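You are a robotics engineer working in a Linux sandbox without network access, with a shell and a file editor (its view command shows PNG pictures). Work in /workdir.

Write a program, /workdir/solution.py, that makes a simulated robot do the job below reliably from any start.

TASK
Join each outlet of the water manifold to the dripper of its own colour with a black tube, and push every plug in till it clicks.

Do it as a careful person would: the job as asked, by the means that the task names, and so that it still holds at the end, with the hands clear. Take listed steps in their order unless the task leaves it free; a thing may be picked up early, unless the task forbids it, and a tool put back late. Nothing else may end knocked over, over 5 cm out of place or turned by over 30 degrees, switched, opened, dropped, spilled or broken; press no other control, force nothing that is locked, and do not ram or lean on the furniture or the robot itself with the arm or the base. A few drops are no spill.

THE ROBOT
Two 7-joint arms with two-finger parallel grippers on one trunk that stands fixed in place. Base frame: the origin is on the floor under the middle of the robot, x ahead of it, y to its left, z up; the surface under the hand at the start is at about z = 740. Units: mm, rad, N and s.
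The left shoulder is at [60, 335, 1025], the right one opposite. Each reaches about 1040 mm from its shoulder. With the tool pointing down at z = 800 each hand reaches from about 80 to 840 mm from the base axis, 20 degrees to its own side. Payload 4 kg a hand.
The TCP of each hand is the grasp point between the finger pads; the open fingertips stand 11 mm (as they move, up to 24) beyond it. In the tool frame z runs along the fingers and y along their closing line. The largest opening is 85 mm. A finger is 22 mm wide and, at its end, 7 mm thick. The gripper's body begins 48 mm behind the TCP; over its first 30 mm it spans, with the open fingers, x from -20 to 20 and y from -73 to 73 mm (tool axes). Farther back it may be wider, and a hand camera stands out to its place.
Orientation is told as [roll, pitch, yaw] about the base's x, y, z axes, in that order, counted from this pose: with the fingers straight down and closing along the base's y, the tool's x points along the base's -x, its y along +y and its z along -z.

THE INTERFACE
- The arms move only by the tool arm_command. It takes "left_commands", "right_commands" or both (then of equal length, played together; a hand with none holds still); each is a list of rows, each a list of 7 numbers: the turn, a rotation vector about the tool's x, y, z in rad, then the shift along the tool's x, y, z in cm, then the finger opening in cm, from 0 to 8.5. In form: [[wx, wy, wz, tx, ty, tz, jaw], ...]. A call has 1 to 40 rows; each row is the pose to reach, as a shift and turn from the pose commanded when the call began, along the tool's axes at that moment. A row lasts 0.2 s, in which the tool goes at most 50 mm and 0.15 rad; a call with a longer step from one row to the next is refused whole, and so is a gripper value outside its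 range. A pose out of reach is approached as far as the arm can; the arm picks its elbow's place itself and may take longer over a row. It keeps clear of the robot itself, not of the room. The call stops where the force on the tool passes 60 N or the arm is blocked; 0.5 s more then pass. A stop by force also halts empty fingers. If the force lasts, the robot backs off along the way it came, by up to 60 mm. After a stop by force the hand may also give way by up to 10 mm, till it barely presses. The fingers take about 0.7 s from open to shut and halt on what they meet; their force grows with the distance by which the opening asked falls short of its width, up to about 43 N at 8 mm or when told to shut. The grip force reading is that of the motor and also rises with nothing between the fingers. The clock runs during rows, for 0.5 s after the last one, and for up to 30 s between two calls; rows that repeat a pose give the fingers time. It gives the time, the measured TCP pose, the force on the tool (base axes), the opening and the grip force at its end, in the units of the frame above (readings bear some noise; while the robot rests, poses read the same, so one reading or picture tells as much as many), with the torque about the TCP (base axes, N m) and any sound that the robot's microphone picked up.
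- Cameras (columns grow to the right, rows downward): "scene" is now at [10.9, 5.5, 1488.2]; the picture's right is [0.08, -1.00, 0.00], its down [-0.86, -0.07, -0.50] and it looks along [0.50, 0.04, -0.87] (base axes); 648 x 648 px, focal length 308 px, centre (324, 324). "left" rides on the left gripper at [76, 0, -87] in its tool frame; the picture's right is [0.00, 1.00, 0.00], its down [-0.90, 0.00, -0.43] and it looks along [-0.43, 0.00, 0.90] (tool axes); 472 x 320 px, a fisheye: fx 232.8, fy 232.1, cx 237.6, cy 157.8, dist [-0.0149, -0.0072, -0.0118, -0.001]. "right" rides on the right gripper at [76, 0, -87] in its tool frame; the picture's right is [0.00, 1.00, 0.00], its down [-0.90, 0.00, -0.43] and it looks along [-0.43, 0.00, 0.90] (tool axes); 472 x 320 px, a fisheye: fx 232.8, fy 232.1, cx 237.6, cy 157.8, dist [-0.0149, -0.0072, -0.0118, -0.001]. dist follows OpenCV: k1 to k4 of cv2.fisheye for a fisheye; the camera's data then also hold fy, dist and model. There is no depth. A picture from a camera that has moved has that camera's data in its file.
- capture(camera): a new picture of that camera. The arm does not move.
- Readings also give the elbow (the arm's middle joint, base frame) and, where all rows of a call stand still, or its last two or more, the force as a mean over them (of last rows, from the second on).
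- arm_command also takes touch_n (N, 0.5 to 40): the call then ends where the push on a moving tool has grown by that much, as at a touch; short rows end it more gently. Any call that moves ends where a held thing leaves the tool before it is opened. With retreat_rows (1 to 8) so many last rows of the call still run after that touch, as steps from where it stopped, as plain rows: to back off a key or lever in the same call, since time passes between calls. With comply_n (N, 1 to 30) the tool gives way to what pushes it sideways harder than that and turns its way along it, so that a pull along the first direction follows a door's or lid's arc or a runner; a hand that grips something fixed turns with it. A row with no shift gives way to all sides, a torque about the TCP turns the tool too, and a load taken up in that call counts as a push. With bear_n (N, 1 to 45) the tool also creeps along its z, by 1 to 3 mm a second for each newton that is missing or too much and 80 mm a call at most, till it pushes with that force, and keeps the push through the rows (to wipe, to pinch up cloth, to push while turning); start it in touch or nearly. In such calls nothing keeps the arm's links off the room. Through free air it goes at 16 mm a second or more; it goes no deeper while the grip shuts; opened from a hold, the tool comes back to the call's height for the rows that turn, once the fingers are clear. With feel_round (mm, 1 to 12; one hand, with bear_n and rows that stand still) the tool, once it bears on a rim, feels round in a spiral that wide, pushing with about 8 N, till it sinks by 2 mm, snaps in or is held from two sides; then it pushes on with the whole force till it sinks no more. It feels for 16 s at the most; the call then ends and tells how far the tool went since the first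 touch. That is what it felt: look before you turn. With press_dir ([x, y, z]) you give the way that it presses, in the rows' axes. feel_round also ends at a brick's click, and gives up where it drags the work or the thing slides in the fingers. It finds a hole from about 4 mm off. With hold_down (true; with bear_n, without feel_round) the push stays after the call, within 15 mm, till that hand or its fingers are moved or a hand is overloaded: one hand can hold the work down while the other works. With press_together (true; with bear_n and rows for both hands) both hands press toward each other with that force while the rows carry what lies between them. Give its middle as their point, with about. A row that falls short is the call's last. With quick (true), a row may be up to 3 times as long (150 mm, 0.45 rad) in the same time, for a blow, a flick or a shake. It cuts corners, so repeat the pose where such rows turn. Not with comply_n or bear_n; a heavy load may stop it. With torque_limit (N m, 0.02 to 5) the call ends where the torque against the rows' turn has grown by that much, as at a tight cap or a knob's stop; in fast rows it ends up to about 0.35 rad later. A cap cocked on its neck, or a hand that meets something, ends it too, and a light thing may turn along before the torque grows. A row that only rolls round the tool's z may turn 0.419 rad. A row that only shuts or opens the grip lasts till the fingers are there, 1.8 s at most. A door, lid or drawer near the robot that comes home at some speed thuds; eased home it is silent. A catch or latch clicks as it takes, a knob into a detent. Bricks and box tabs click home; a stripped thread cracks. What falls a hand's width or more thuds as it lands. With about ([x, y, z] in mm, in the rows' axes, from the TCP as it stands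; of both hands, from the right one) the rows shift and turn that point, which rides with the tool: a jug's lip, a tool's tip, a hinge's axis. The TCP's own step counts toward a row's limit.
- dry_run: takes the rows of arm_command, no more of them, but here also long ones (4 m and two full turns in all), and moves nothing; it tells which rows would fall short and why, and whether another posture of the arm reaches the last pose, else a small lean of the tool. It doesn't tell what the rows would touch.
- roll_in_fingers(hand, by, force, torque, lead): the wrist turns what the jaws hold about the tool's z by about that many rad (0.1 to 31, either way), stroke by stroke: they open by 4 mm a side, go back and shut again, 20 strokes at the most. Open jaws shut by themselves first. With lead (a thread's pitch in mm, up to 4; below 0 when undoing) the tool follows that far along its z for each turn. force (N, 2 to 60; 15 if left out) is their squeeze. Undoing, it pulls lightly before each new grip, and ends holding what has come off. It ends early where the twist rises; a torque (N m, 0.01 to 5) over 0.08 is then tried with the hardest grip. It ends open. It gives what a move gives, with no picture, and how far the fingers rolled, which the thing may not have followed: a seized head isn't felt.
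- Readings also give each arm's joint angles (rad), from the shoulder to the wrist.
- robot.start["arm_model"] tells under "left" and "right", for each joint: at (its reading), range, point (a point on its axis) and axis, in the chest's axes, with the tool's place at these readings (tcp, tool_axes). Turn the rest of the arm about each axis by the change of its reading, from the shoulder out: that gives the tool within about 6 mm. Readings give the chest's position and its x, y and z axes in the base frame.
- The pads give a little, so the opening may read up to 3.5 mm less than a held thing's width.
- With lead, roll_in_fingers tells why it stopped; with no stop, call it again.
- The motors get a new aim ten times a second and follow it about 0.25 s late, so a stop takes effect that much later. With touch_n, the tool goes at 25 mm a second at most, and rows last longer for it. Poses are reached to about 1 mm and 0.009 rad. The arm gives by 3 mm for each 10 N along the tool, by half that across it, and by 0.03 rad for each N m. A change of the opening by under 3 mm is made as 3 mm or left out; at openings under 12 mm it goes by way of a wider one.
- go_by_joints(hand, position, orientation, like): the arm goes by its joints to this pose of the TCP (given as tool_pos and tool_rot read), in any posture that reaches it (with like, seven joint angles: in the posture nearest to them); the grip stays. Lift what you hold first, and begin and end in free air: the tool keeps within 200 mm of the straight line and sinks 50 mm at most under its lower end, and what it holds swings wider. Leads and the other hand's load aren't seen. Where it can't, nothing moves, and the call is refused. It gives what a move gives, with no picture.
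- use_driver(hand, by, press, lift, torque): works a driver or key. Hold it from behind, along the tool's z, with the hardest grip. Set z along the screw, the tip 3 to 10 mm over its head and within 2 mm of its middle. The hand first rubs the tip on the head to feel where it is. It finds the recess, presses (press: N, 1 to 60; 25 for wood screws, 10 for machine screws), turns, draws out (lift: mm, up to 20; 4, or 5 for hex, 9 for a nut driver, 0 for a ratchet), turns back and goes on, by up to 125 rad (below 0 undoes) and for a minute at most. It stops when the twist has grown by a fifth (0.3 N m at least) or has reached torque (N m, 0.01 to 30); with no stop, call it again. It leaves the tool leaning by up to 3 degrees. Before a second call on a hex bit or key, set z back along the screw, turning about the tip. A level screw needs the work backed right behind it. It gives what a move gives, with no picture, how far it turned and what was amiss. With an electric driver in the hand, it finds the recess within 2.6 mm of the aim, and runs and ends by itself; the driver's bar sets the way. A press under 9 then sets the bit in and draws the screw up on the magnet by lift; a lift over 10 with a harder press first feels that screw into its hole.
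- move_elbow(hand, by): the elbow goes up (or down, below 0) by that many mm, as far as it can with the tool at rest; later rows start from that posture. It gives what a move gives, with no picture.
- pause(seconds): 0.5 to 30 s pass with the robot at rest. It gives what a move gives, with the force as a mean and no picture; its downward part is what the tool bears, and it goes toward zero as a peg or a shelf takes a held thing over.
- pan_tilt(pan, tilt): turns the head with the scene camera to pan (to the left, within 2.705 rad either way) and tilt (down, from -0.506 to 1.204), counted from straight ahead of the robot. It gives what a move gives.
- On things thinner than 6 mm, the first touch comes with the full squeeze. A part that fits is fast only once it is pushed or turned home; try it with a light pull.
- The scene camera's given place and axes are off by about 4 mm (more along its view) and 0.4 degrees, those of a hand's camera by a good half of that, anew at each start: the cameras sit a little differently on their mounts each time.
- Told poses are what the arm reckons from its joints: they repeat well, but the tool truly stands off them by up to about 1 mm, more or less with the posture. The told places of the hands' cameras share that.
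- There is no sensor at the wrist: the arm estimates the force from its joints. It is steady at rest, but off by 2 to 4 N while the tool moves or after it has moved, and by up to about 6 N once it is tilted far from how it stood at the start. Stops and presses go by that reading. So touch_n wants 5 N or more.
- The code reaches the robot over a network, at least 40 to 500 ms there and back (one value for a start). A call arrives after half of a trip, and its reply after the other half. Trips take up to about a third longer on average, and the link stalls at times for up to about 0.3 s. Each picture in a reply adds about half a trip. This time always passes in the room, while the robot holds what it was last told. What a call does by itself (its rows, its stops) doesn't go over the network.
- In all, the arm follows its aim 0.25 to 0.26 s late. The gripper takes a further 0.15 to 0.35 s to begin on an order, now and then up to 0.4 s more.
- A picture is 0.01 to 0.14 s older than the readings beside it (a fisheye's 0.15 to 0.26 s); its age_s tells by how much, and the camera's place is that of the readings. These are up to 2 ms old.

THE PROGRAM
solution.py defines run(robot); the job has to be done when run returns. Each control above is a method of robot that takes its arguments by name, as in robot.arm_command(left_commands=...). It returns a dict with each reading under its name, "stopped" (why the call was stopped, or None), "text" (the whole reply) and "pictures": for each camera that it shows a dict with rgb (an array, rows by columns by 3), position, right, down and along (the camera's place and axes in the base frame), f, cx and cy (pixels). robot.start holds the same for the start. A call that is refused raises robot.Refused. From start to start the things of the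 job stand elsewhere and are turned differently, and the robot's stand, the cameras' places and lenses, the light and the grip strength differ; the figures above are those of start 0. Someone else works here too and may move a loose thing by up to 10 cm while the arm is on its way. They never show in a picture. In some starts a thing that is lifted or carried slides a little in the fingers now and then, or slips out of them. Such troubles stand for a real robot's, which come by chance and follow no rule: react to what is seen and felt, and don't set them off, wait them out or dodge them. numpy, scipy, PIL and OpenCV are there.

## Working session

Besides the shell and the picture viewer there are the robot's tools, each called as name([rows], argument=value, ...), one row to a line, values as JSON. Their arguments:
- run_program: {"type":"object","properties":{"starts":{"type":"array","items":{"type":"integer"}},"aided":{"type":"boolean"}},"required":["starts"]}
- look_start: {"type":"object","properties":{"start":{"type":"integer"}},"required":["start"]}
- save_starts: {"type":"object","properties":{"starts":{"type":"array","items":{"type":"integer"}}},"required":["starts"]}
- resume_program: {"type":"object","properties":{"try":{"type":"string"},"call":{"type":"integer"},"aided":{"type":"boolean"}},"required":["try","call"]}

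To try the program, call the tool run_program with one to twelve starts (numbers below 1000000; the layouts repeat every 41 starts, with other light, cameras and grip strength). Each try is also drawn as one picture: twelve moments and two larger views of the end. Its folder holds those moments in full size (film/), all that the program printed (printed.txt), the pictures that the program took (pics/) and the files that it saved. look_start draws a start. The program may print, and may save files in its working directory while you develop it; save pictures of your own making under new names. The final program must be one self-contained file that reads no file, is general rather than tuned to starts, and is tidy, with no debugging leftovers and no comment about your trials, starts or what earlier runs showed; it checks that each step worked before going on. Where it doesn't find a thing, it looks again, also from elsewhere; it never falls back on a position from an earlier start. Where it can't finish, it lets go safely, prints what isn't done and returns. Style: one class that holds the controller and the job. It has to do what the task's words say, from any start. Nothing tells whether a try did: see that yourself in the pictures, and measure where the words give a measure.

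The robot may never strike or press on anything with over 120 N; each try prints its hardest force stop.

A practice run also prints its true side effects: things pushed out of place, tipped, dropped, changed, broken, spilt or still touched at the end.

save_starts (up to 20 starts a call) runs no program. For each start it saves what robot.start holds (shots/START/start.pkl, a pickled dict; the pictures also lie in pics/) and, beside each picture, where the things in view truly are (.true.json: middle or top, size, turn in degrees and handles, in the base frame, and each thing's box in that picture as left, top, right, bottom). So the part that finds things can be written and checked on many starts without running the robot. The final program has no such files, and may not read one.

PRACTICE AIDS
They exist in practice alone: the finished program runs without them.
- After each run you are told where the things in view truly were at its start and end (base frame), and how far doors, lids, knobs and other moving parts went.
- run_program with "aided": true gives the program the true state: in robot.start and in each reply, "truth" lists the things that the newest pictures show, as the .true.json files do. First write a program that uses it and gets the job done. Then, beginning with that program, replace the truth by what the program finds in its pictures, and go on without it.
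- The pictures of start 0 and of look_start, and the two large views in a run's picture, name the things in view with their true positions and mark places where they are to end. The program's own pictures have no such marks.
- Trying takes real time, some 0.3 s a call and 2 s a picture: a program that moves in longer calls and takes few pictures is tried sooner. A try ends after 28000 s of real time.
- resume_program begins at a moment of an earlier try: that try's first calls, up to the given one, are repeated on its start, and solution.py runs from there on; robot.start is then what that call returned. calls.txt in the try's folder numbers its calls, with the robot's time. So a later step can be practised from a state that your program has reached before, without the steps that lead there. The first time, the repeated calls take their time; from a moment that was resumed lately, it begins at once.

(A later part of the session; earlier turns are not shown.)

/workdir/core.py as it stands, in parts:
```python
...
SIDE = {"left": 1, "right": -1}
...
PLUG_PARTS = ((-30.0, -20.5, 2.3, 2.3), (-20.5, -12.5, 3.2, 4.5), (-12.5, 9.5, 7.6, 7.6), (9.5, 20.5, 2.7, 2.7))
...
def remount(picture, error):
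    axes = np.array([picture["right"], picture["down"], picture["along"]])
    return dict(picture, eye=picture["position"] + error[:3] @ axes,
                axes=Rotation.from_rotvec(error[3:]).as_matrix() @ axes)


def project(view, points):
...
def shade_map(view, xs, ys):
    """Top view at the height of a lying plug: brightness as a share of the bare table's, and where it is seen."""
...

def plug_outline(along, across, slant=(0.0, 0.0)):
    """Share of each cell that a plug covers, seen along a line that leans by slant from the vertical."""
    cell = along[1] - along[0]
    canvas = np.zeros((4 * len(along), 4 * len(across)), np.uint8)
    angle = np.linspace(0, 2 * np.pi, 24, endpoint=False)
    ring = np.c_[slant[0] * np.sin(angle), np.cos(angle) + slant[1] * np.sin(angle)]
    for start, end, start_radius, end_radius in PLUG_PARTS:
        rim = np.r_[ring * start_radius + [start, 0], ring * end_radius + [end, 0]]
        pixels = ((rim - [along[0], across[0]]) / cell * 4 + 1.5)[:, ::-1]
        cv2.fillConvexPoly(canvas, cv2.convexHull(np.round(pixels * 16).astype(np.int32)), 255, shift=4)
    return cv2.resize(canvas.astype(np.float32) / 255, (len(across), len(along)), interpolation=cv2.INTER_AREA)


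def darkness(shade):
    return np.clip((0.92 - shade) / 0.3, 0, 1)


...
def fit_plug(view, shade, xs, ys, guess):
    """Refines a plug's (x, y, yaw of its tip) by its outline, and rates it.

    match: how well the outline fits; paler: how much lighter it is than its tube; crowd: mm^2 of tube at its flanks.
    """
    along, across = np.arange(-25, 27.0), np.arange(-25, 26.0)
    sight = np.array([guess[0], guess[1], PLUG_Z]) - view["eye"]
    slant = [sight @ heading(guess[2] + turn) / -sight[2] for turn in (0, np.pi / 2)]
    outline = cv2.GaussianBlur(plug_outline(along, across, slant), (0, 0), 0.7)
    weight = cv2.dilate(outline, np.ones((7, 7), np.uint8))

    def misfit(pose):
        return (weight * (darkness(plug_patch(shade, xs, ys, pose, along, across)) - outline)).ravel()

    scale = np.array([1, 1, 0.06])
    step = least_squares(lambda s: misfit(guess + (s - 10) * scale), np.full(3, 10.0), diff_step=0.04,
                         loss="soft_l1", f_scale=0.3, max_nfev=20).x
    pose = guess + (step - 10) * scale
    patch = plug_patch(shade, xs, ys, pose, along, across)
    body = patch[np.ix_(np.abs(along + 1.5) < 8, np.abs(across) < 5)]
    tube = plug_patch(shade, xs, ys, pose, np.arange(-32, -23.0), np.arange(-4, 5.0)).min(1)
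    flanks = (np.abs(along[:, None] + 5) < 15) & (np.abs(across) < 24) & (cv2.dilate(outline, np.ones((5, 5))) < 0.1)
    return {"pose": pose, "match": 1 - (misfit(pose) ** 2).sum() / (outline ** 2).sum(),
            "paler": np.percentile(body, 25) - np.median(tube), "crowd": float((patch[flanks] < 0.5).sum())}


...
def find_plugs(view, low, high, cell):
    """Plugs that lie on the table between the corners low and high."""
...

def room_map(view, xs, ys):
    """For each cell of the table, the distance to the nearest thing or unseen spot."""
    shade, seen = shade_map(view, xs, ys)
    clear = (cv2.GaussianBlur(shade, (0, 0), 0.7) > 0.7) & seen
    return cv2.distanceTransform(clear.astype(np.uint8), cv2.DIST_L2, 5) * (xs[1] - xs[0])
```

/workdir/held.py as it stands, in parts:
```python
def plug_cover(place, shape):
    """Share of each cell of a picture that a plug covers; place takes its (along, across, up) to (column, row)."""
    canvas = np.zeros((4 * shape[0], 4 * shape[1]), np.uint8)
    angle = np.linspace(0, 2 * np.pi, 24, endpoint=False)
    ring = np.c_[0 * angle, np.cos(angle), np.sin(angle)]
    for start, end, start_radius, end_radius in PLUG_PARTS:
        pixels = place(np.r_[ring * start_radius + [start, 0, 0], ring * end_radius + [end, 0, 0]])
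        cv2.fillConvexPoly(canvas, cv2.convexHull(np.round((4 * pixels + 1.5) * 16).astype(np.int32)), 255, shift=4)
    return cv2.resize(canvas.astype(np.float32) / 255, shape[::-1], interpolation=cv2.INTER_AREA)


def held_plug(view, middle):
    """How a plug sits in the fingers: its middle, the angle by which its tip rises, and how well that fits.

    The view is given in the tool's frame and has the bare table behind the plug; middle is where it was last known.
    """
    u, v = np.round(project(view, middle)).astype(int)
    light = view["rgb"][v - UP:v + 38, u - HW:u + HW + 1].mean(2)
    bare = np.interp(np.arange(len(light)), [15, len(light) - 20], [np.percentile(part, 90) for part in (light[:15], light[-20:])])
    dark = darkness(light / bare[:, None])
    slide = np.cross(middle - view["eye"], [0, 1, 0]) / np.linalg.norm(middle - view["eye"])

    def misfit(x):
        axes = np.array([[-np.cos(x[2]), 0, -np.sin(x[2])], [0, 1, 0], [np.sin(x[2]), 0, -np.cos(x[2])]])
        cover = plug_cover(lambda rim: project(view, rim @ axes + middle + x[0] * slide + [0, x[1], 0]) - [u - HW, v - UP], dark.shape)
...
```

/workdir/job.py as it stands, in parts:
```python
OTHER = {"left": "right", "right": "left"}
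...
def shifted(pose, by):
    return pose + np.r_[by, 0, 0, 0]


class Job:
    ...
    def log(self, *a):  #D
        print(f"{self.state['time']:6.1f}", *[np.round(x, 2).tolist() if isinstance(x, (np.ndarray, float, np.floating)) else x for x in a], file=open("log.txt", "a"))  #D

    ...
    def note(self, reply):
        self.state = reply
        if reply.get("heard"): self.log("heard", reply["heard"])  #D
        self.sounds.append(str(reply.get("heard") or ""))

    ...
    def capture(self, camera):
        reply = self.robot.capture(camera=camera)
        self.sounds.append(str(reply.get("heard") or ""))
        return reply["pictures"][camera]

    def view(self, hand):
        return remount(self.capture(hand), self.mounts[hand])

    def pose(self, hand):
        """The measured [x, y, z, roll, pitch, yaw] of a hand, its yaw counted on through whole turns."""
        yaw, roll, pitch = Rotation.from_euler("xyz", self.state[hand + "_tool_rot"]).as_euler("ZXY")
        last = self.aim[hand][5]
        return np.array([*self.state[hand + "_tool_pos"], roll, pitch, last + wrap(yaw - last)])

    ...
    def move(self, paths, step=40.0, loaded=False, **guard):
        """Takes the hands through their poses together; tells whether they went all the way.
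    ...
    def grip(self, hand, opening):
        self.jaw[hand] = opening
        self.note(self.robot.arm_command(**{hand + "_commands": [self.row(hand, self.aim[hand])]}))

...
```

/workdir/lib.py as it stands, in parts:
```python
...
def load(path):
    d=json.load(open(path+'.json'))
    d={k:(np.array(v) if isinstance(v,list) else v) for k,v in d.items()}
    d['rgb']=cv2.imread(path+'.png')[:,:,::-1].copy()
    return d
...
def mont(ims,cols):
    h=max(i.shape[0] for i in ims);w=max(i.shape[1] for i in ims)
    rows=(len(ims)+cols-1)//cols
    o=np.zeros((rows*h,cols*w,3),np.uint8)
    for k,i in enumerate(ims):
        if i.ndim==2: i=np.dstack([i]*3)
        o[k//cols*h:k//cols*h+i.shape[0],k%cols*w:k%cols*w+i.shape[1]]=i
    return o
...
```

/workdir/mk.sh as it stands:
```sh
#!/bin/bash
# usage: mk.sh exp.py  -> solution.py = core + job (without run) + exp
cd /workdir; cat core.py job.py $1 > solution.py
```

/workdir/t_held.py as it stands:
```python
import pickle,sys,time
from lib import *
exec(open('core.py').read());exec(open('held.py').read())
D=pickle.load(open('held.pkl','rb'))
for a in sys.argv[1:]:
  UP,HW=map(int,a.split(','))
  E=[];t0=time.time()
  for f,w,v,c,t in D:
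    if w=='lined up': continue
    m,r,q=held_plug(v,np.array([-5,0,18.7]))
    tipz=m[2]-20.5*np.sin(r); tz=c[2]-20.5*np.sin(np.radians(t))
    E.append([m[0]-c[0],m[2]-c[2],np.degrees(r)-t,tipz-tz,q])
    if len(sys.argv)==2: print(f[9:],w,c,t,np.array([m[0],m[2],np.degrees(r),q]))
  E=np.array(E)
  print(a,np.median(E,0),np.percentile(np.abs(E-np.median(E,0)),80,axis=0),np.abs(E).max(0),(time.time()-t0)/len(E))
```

```bash
cd /workdir && for s in 3 23; do sed -n 24,31p runs/019_start$s/calls.txt | tr '\n' ';'; echo; done; python3 - <<'P'
import pickle
st=pickle.load(open('/workdir/shots/0/start.pkl','rb'))
print([j['range'] for j in st['arm_model']['left']['joints']] if 'joints' in st['arm_model']['left'] else st['arm_model']['left'])
P
cat > exp.py <<'P'

def comb(j, hand, x=420, z=1120):
    side, other = SIDE[hand], OTHER[hand]
    j.jaw[other] = 16.0
    hold = np.array([x, side * 18.7, z, 0, -np.pi / 2, side * 1.5 * np.pi])
    fork = np.array([x, side * 5, z - 28, 0, np.pi / 2, -side * np.pi / 2])
    ok = j.move({hand: [np.r_[x, side * 150, z, 0, 0, side * 1.5 * np.pi], hold],
                 other: [np.r_[x, -side * 250, z - 28, 0, 0, fork[5]], shifted(fork, [0, -side * 150, 0])]})
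    j.log("posed", ok, j.state[hand + "_joint angles"], j.state[other + "_joint angles"])
    j.capture("scene"); j.capture(other)
    ok = j.move({other: [shifted(fork, [0, -side * 45, 0])]})
    j.capture(other)
    ok = j.move({other: [fork]}, step=5, touch_n=10)
    j.log("forked", ok, j.pose(other) - fork, j.state[other + "_wrist_force"])
    j.capture("scene"); j.capture(other)
    j.grip(other, 7)
    j.log("gripped", j.state[other + "_opening"], j.state[other + "_finger_force"])
    for k in range(1, 7):
        ok = j.move({hand: [shifted(hold, [0, -side * 6 * k, 30 * k])], other: [shifted(fork, [0, side * 6 * k, -30 * k])]}, step=5, touch_n=8)
        j.log("pull", k, ok, np.linalg.norm(j.pose(hand)[:3] - j.pose(other)[:3]), j.state[other + "_wrist_force"], j.state[hand + "_wrist_force"], j.state[other + "_opening"])
        j.capture("scene"); j.capture(other)
        if not ok: break
    j.grip(other, 50)
    j.move({other: [shifted(j.pose(other), [0, -side * 150, 0])]})
    j.capture("scene"); j.capture(other)


def run(robot):
    j = Job(robot)
    hand = "left" if robot.start["left_opening"] < 20 else "right"
    j.jaw[hand] = 0
    for h in SIDE: j.aim[h][5] = SIDE[h] * np.pi / 2; j.aim[h] = j.pose(h)
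    j.note(robot.pan_tilt(pan=0, tilt=0.8))
    comb(j, hand)
    print(open("log.txt").read())
P
./mk.sh exp.py
```

```text
24 41.8 s arm_command;25 43.0 s arm_command;26 63.1 s arm_command;27 65.6 s arm_command;28 69.2 s arm_command;29 69.4 s capture;30 73.4 s arm_command;31 78.4 s arm_command;
24 44.2 s arm_command;25 45.8 s arm_command;26 64.4 s arm_command;27 66.9 s arm_command;28 70.6 s arm_command;29 70.8 s capture;30 74.9 s arm_command;31 80.2 s arm_command;
{'at': [0.05149, 0.21555, -0.41452, 1.53973, 0.08901, 1.40482, 2.66529], 'range': [[-3.05433, 3.05433], [-2.19911, 2.19911], [-3.05433, 3.05433], [0.03491, 2.53073], [-3.05433, 3.05433], [-2.04204, 2.04204], [-3.05433, 3.05433]], 'point': [[60.0, 330.0, -128.4], [60.3, 335.4, 0.0], [105.6, 339.4, 205.5], [147.7, 331.4, 411.6], [328.0, 232.2, 377.7], [420.9, 184.6, 360.2], [421.0, 184.7, 192.7]], 'axis': [[0.0, 0.0, -1.0], [0.0514, 0.9987, 0.0], [0.2136, -0.011, 0.9769], [0.44, 0.8938, -0.0862], [0.8784, -0.4484, -0.1653], [0.4549, 0.8906, 0.0016], [0.0006, 0.0014, -1.0]], 'slides': [False, False, False, False, False, False, False], 'tcp': [421.1, 184.9, 50.7], 'tool_axes': [[-1.0, -0.0041, -0.0006], [-0.0041, 1.0, 0.0014], [0.0006, 0.0014, -1.0]]}
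```

resume_program(try="019_start3", call=27)

```text
start 3: the program ran to its end; ended at 92 s after 18 calls; force stops 0; side effects: drip tube b is still touched; picture: runs/020_start3/film.png
truly, at the start (base frame, mm): drip tube middle [677.0, 328.0, 743.0]; tube plug middle [574.0, 351.0, 747.0], turned -91.0 degrees; tube plug middle [574.0, 309.0, 747.0], turned -91.0 degrees; drip tube middle [539.0, 253.0, 743.0]; tube plug middle [435.0, 236.0, 747.0], turned -69.0 degrees; tube plug middle [450.0, 197.0, 747.0], turned -69.0 degrees; drip tube middle [639.0, 91.0, 743.0]; tube plug middle [536.0, 115.0, 747.0], turned -91.0 degrees; tube plug middle [535.0, 73.0, 747.0], turned -91.0 degrees; drip tube middle [623.0, -25.0, 743.0]; tube plug middle [532.0, 28.0, 747.0], turned -109.0 degrees; tube plug middle [519.0, -11.0, 747.0], turned -109.0 degrees; drip tube middle [605.0, -112.0, 757.0]; tube plug middle [560.0, -85.0, 747.0], turned -94.0 degrees; tube plug middle [557.0, -126.0, 747.0], turned -93.0 degrees; drip tube middle [618.0, -177.0, 743.0]
truly, at the end (base frame, mm): drip tube middle [677.0, 328.0, 743.0]; tube plug middle [574.0, 351.0, 747.0], turned -91.0 degrees; tube plug middle [574.0, 309.0, 747.0], turned -91.0 degrees; drip tube middle [539.0, 253.0, 743.0]; tube plug middle [435.0, 236.0, 747.0], turned -69.0 degrees; tube plug middle [450.0, 197.0, 747.0], turned -69.0 degrees; drip tube middle [639.0, 91.0, 743.0]; tube plug middle [536.0, 115.0, 747.0], turned -91.0 degrees; tube plug middle [535.0, 73.0, 747.0], turned -91.0 degrees; drip tube middle [623.0, -25.0, 743.0]; tube plug middle [532.0, 28.0, 747.0], turned -109.0 degrees; tube plug middle [519.0, -11.0, 747.0], turned -109.0 degrees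; drip tube middle [425.0, -3.0, 1062.0]; tube plug middle [437.0, 15.0, 992.0], turned 28.0 degrees; tube plug middle [420.0, 3.0, 1148.0], turned 158.0 degrees; drip tube middle [618.0, -177.0, 743.0]
  75.4 posed True [-0.147, 0.518, -0.199, 2.108, -1.543, 1.473, -0.522] [-0.86, 0.763, -0.764, 2.054, -1.105, 1.276, 2.522]
  80.2 forked True [0.5, -0.3, -0.1, 0.0, 0.0, -0.0] [2.7, 4.3, 1.0]
  86.3 gripped 7.2 0.4
  88.5   short right [420.0, -12.7, 1150.0, 0.0, -1.57, -4.71] [0.1, -1.9, -6.0, -0.0, 0.01, 0.0] stopped in row 8 (right hand): the force on the tool changed by as much as  [-2.0, 4.7, -2.8] [-0.141, 0.459, -0.206, 2.084, -1.548, 1.466, -0.607]
  88.5   short left [420.0, -11.0, 1062.0, 0.0, 1.57, 1.57] [-0.8, 1.1, 8.3, 0.0, 0.0, -0.0] stopped in row 8 (right hand): the force on the tool changed by as much as  [0.9, 3.7, 1.8] [-0.496, 0.843, -0.852, 2.121, -1.484, 0.962, 2.777]
  88.5 pull 1 False 73.86 [0.9, 3.7, 1.8] [-2.0, 4.7, -2.8] 6.8
```

```bash
cd /workdir && cat > mc.py <<'P'
import glob,sys
from lib import *
fs=sorted(glob.glob(f'runs/{sys.argv[1]}/pics/*.png'),key=lambda f:int(f.split('/')[-1].split('_')[0]))
fs=[f for f in fs if int(sys.argv[2])<=int(f.split('/')[-1].split('_')[0])<=int(sys.argv[3])]
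ims=[]
for f in fs:
    im=cv2.imread(f)
    if 'scene' in f: im=cv2.resize(im[170:420,200:450],(320,320),interpolation=cv2.INTER_CUBIC)
    else: im=im[:,76:396].copy()
    cv2.putText(im,f.split('/')[-1][:-4],(3,14),0,.5,(0,255,255));ims.append(im)
cv2.imwrite('v/m.png',mont(ims,min(6,len(ims))))
P
ls runs/020_start3/pics/*.png | tr '\n' ' '; python3 mc.py 020_start3 30 999
```

```text
runs/020_start3/pics/040_scene.png runs/020_start3/pics/041_left.png runs/020_start3/pics/043_left.png runs/020_start3/pics/045_scene.png runs/020_start3/pics/046_left.png runs/020_start3/pics/050_scene.png runs/020_start3/pics/051_left.png runs/020_start3/pics/054_scene.png runs/020_start3/pics/055_left.png 
```

View /workdir/v/m.png

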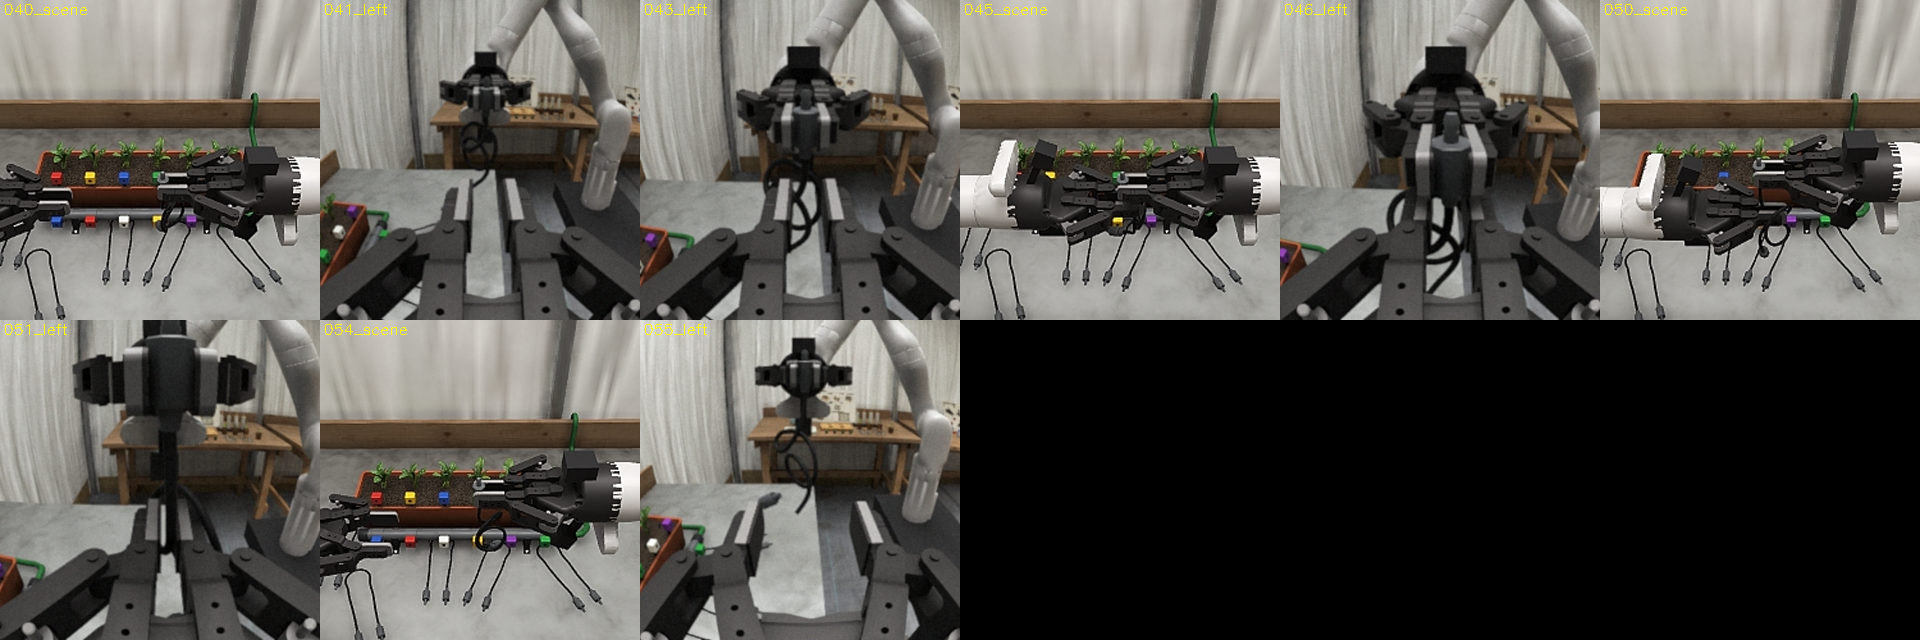

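```bash
cd /workdir && sed -i 's/step=5, touch_n=8)/step=5, touch_n=18)/; s/range(1, 7)/range(1, 8)/' exp.py && ./mk.sh exp.py
```

```text
(no output)
```

resume_program(try="019_start3", call=27)

```text
start 3: the program ran to its end; ended at 109 s after 36 calls; force stops 0; side effects: drip tube b is still touched; picture: runs/021_start3/film.png
truly, at the start (base frame, mm): drip tube middle [677.0, 328.0, 743.0]; tube plug middle [574.0, 351.0, 747.0], turned -91.0 degrees; tube plug middle [574.0, 309.0, 747.0], turned -91.0 degrees; drip tube middle [539.0, 253.0, 743.0]; tube plug middle [435.0, 236.0, 747.0], turned -69.0 degrees; tube plug middle [450.0, 197.0, 747.0], turned -69.0 degrees; drip tube middle [639.0, 91.0, 743.0]; tube plug middle [536.0, 115.0, 747.0], turned -91.0 degrees; tube plug middle [535.0, 73.0, 747.0], turned -91.0 degrees; drip tube middle [623.0, -25.0, 743.0]; tube plug middle [532.0, 28.0, 747.0], turned -109.0 degrees; tube plug middle [519.0, -11.0, 747.0], turned -109.0 degrees; drip tube middle [605.0, -112.0, 757.0]; tube plug middle [560.0, -85.0, 747.0], turned -94.0 degrees; tube plug middle [557.0, -126.0, 747.0], turned -93.0 degrees; drip tube middle [618.0, -177.0, 743.0]
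truly, at the end (base frame, mm): drip tube middle [677.0, 328.0, 743.0]; tube plug middle [574.0, 309.0, 747.0], turned -91.0 degrees; drip tube middle [539.0, 253.0, 743.0]; tube plug middle [435.0, 236.0, 747.0], turned -69.0 degrees; drip tube middle [639.0, 91.0, 743.0]; tube plug middle [536.0, 115.0, 747.0], turned -91.0 degrees; tube plug middle [535.0, 73.0, 747.0], turned -91.0 degrees; drip tube middle [623.0, -25.0, 743.0]; tube plug middle [532.0, 28.0, 747.0], turned -109.0 degrees; tube plug middle [519.0, -11.0, 747.0], turned -109.0 degrees; drip tube middle [429.0, 9.0, 1204.0]; tube plug middle [444.0, 28.0, 1088.0], turned 180.0 degrees; tube plug middle [421.0, 41.0, 1335.0], turned 157.0 degrees; drip tube middle [618.0, -177.0, 743.0]; tube plug middle [516.0, -203.0, 747.0], turned -64.0 degrees; tube plug middle [534.0, -241.0, 747.0], turned -64.0 degrees
  75.3 posed True [-0.15, 0.52, -0.204, 2.107, -1.543, 1.475, -0.522] [-0.86, 0.759, -0.764, 2.053, -1.101, 1.274, 2.519]
  80.3 forked True [-0.4, -0.5, 0.0, 0.0, -0.0, -0.0] [2.3, 3.4, 1.4]
  86.4 gripped 7.2 0.7
  88.6 pull 1 True 80.09 [0.6, 6.3, 11.9] [-2.2, 2.1, -12.8] 6.8
  91.3 pull 2 True 156.84 [0.9, 3.9, 2.3] [-1.6, 3.3, -2.3] 6.8
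  93.8 pull 3 True 208.18 [0.6, 4.5, 0.8] [-1.3, 4.8, -2.4] 6.8
  96.5 pull 4 True 270.42 [-0.8, 3.0, 1.5] [-3.3, 3.6, -1.9] 6.8
  99.2 pull 5 True 331.79 [3.6, 3.4, 1.2] [-2.1, 3.4, -2.2] 6.8
 101.9 pull 6 True 391.81 [2.0, 4.6, 1.5] [-2.6, 4.6, -1.6] 6.8
 104.6 pull 7 True 453.29 [1.0, 3.1, 1.8] [-2.2, 4.0, -2.5] 6.8
```

```bash
cd /workdir && python3 mc.py 021_start3 47 999
```

```text
(no output)
```

View /workdir/v/m.png

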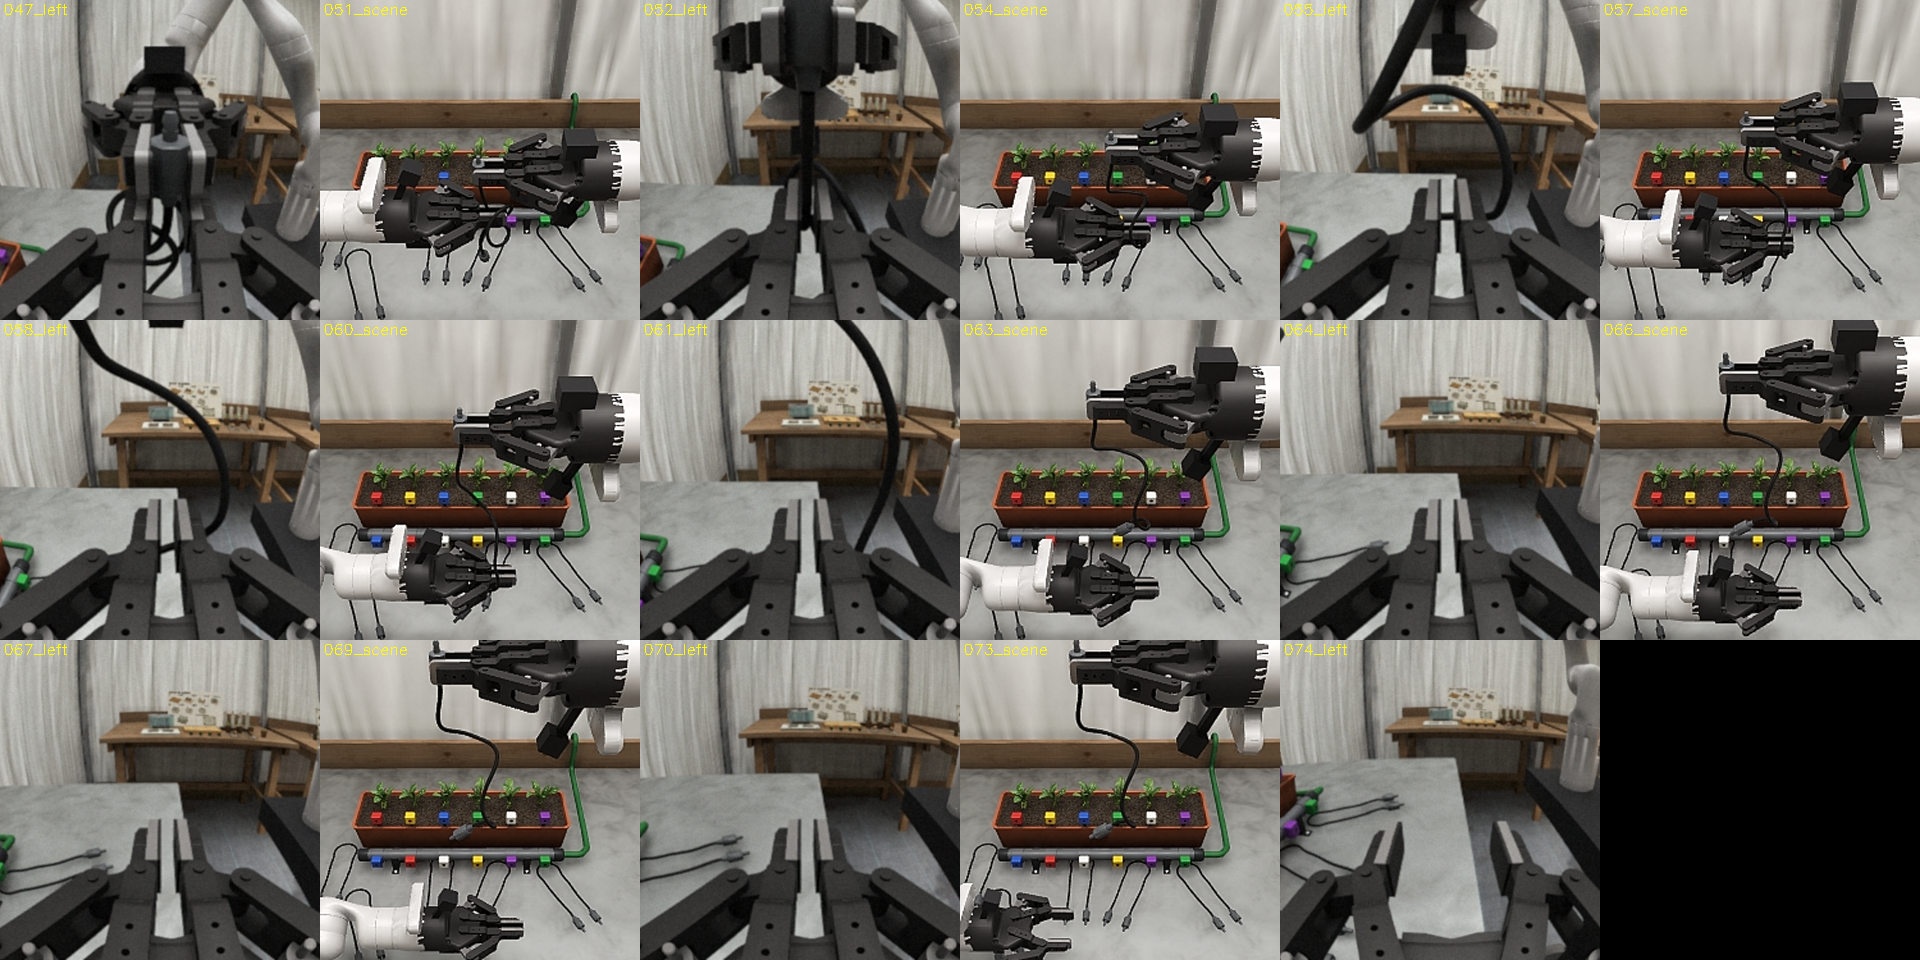

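```bash
cd /workdir && cp job.py job_v1.py && cp core.py core_v1.py && python3 - <<'P'
s=open('core.py').read()
i=s.index("def plug_outline("); k=s.index("def darkness(")
s=s[:i]+'''def plug_cover(place, shape):
    """Share of each cell of a picture that a plug covers; place takes its (along, across, up) to (column, row)."""
    canvas = np.zeros((4 * shape[0], 4 * shape[1]), np.uint8)
    angle = np.linspace(0, 2 * np.pi, 24, endpoint=False)
    ring = np.c_[0 * angle, np.cos(angle), np.sin(angle)]
    for start, end, start_radius, end_radius in PLUG_PARTS:
        pixels = place(np.r_[ring * start_radius + [start, 0, 0], ring * end_radius + [end, 0, 0]])
        cv2.fillConvexPoly(canvas, cv2.convexHull(np.round((4 * pixels + 1.5) * 16).astype(np.int32)), 255, shift=4)
    return cv2.resize(canvas.astype(np.float32) / 255, shape[::-1], interpolation=cv2.INTER_AREA)


def plug_outline(along, across, slant=(0.0, 0.0)):
    """The top view of a lying plug, seen along a line that leans by slant from the vertical."""
    flatten = np.array([[0, 1], [1, 0], slant[::-1]])
    return plug_cover(lambda rims: (rims @ flatten - [across[0], along[0]]) / (along[1] - along[0]), (len(along), len(across)))


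def refine(misfit, guess, scale, **options):
    """Least squares, with differences wide enough to reach across pixels."""
    steps = least_squares(lambda s: misfit(guess + (s - 10) * scale), np.full(len(guess), 10.0), diff_step=0.04, **options).x
    return guess + (steps - 10) * scale


'''+s[k:]
s=s.replace('''    scale = np.array([1, 1, 0.06])
    step = least_squares(lambda s: misfit(guess + (s - 10) * scale), np.full(3, 10.0), diff_step=0.04,
                         loss="soft_l1", f_scale=0.3, max_nfev=20).x
    pose = guess + (step - 10) * scale
''','''    pose = refine(misfit, guess, [1, 1, 0.06], loss="soft_l1", f_scale=0.3, max_nfev=20)
''')
s=s.replace('''def room_map(''','''def plug_axes(rise):
    """A held plug's along, across and up in the tool's frame, where its tip rises by that angle."""
    return np.array([[-np.cos(rise), 0, -np.sin(rise)], [0, 1, 0], [np.sin(rise), 0, -np.cos(rise)]])


def held_plug(view, middle):
    """How a plug sits in the fingers: its middle, the angle by which its tip rises, and the misfit of that.

    The view is given in the tool's frame and has the bare table behind the plug; middle is where that was last known.
    """
    corner = np.round(project(view, middle)).astype(int) - [8, 38]
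    light = view["rgb"][corner[1]:corner[1] + 76, corner[0]:corner[0] + 17].mean(2)
    bare = np.interp(np.arange(76), [15, 56], [np.percentile(light[:15], 90), np.percentile(light[56:], 90)])
    dark = darkness(light / (bare[:, None] + 1))
    slide = np.cross(middle - view["eye"], [0, 1, 0]) / np.linalg.norm(middle - view["eye"])

    def misfit(x):
        centre = middle + x[0] * slide + [0, x[1], 0]
        cover = plug_cover(lambda rims: project(view, rims @ plug_axes(x[2]) + centre) - corner, dark.shape)
        return (dark - cv2.GaussianBlur(cover, (0, 0), 0.7)).ravel()

    guesses = np.array(list(itertools.product(range(-6, 7), [0], np.arange(-0.7, 0.75, 0.1))))
    x = refine(misfit, min(guesses, key=lambda guess: (misfit(guess) ** 2).sum()), [1, 1, 0.1])
    return middle + x[0] * slide, x[2], (misfit(x) ** 2).sum()


def find_strands(view, low, high):
    """(x, y, yaw) of the places between the corners where a tube lies with room for a finger on either side."""
    xs, ys = (np.arange(a, b, 1.25) for a, b in zip(low, high))
    shade, seen = shade_map(view, xs, ys)
    dark = ((shade < 0.65) | ~seen).astype(np.float32)
    steps = np.arange(-24, 25) * 1.25
    strands = []
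    for yaw in np.radians(np.arange(0, 180, 12)):
        along, across = (np.abs(steps[:, None] * np.cos(turn) + steps * np.sin(turn)) for turn in (yaw, yaw + np.pi / 2))
        line, flanks = (cv2.filter2D(dark, -1, mask / mask.sum(), borderType=cv2.BORDER_REPLICATE)
                        for mask in ((along < 14) & (across < 1.3), (along < 14) & (np.abs(across - 14) < 8)))
        strands += [np.array([xs[row], ys[column], yaw]) for row, column in zip(*np.nonzero((line > 0.9) & (flanks < 0.01)))]
    return strands


def room_map(''')
open('core.py','w').write(s)
P
cat > t_str.py <<'P'
import glob,sys,time
from lib import *
exec(open('core.py').read())
ims=[]
for s,lo,hi,edge,px in ((1,330,345,381,655),(3,1100,1130,381,655),(4,1100,1125,281,555),(5,600,625,281,555)):
    fs=[f for f in sorted(glob.glob(f'runs/019_start{s}/pics/*t.png'),key=lambda f:int(f.split('/')[-1].split('_')[0])) if lo<=int(f.split('/')[-1].split('_')[0])]
    fs=[f for f in fs[:30] if load(f[:-4])['position'][2]>1040][:2]
    for f in fs:
        v=remount(load(f[:-4]),np.zeros(6)); t0=time.time()
        S=find_strands(v,(edge,v['eye'][1]-270),(px-22,v['eye'][1]+270)); P=find_plugs(v,(edge,v['eye'][1]-270),(px-22,v['eye'][1]+270),1.25)
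        im=cv2.imread(f)
        for q in S: u=project(v,[q[0],q[1],747]); im[int(u[1]),int(u[0])]=(0,0,255)
        for p in P: u=project(v,[*p['pose'][:2],747]); cv2.circle(im,(int(u[0]),int(u[1])),9,(0,255,0))
        print(f,len(S),len(P),round(time.time()-t0,2)); ims.append(im)
cv2.imwrite('v/m.png',mont(ims,4))
P
python3 t_str.py; sed -i "s/;exec(open('held.py').read())//" t_held.py; python3 t_held.py 38,8 38,8 | head -1
```

```text
runs/019_start1/pics/338_left.png 1066 0 1.09
runs/019_start1/pics/339_right.png 1271 2 0.96
runs/019_start3/pics/1110_left.png 1019 1 0.96
runs/019_start3/pics/1111_right.png 768 2 1.01
runs/019_start4/pics/1109_left.png 1468 3 1.13
runs/019_start4/pics/1110_right.png 1374 0 1.28
runs/019_start5/pics/601_left.png 1147 0 1.17
runs/019_start5/pics/602_right.png 1182 2 1.03
38,8 [-0.23  0.78 -0.47  0.98  8.92] [ 1.08  0.96  1.07  0.9  11.54] [ 2.17  3.28 12.58  2.88 79.84] 0.04610147078831991
```

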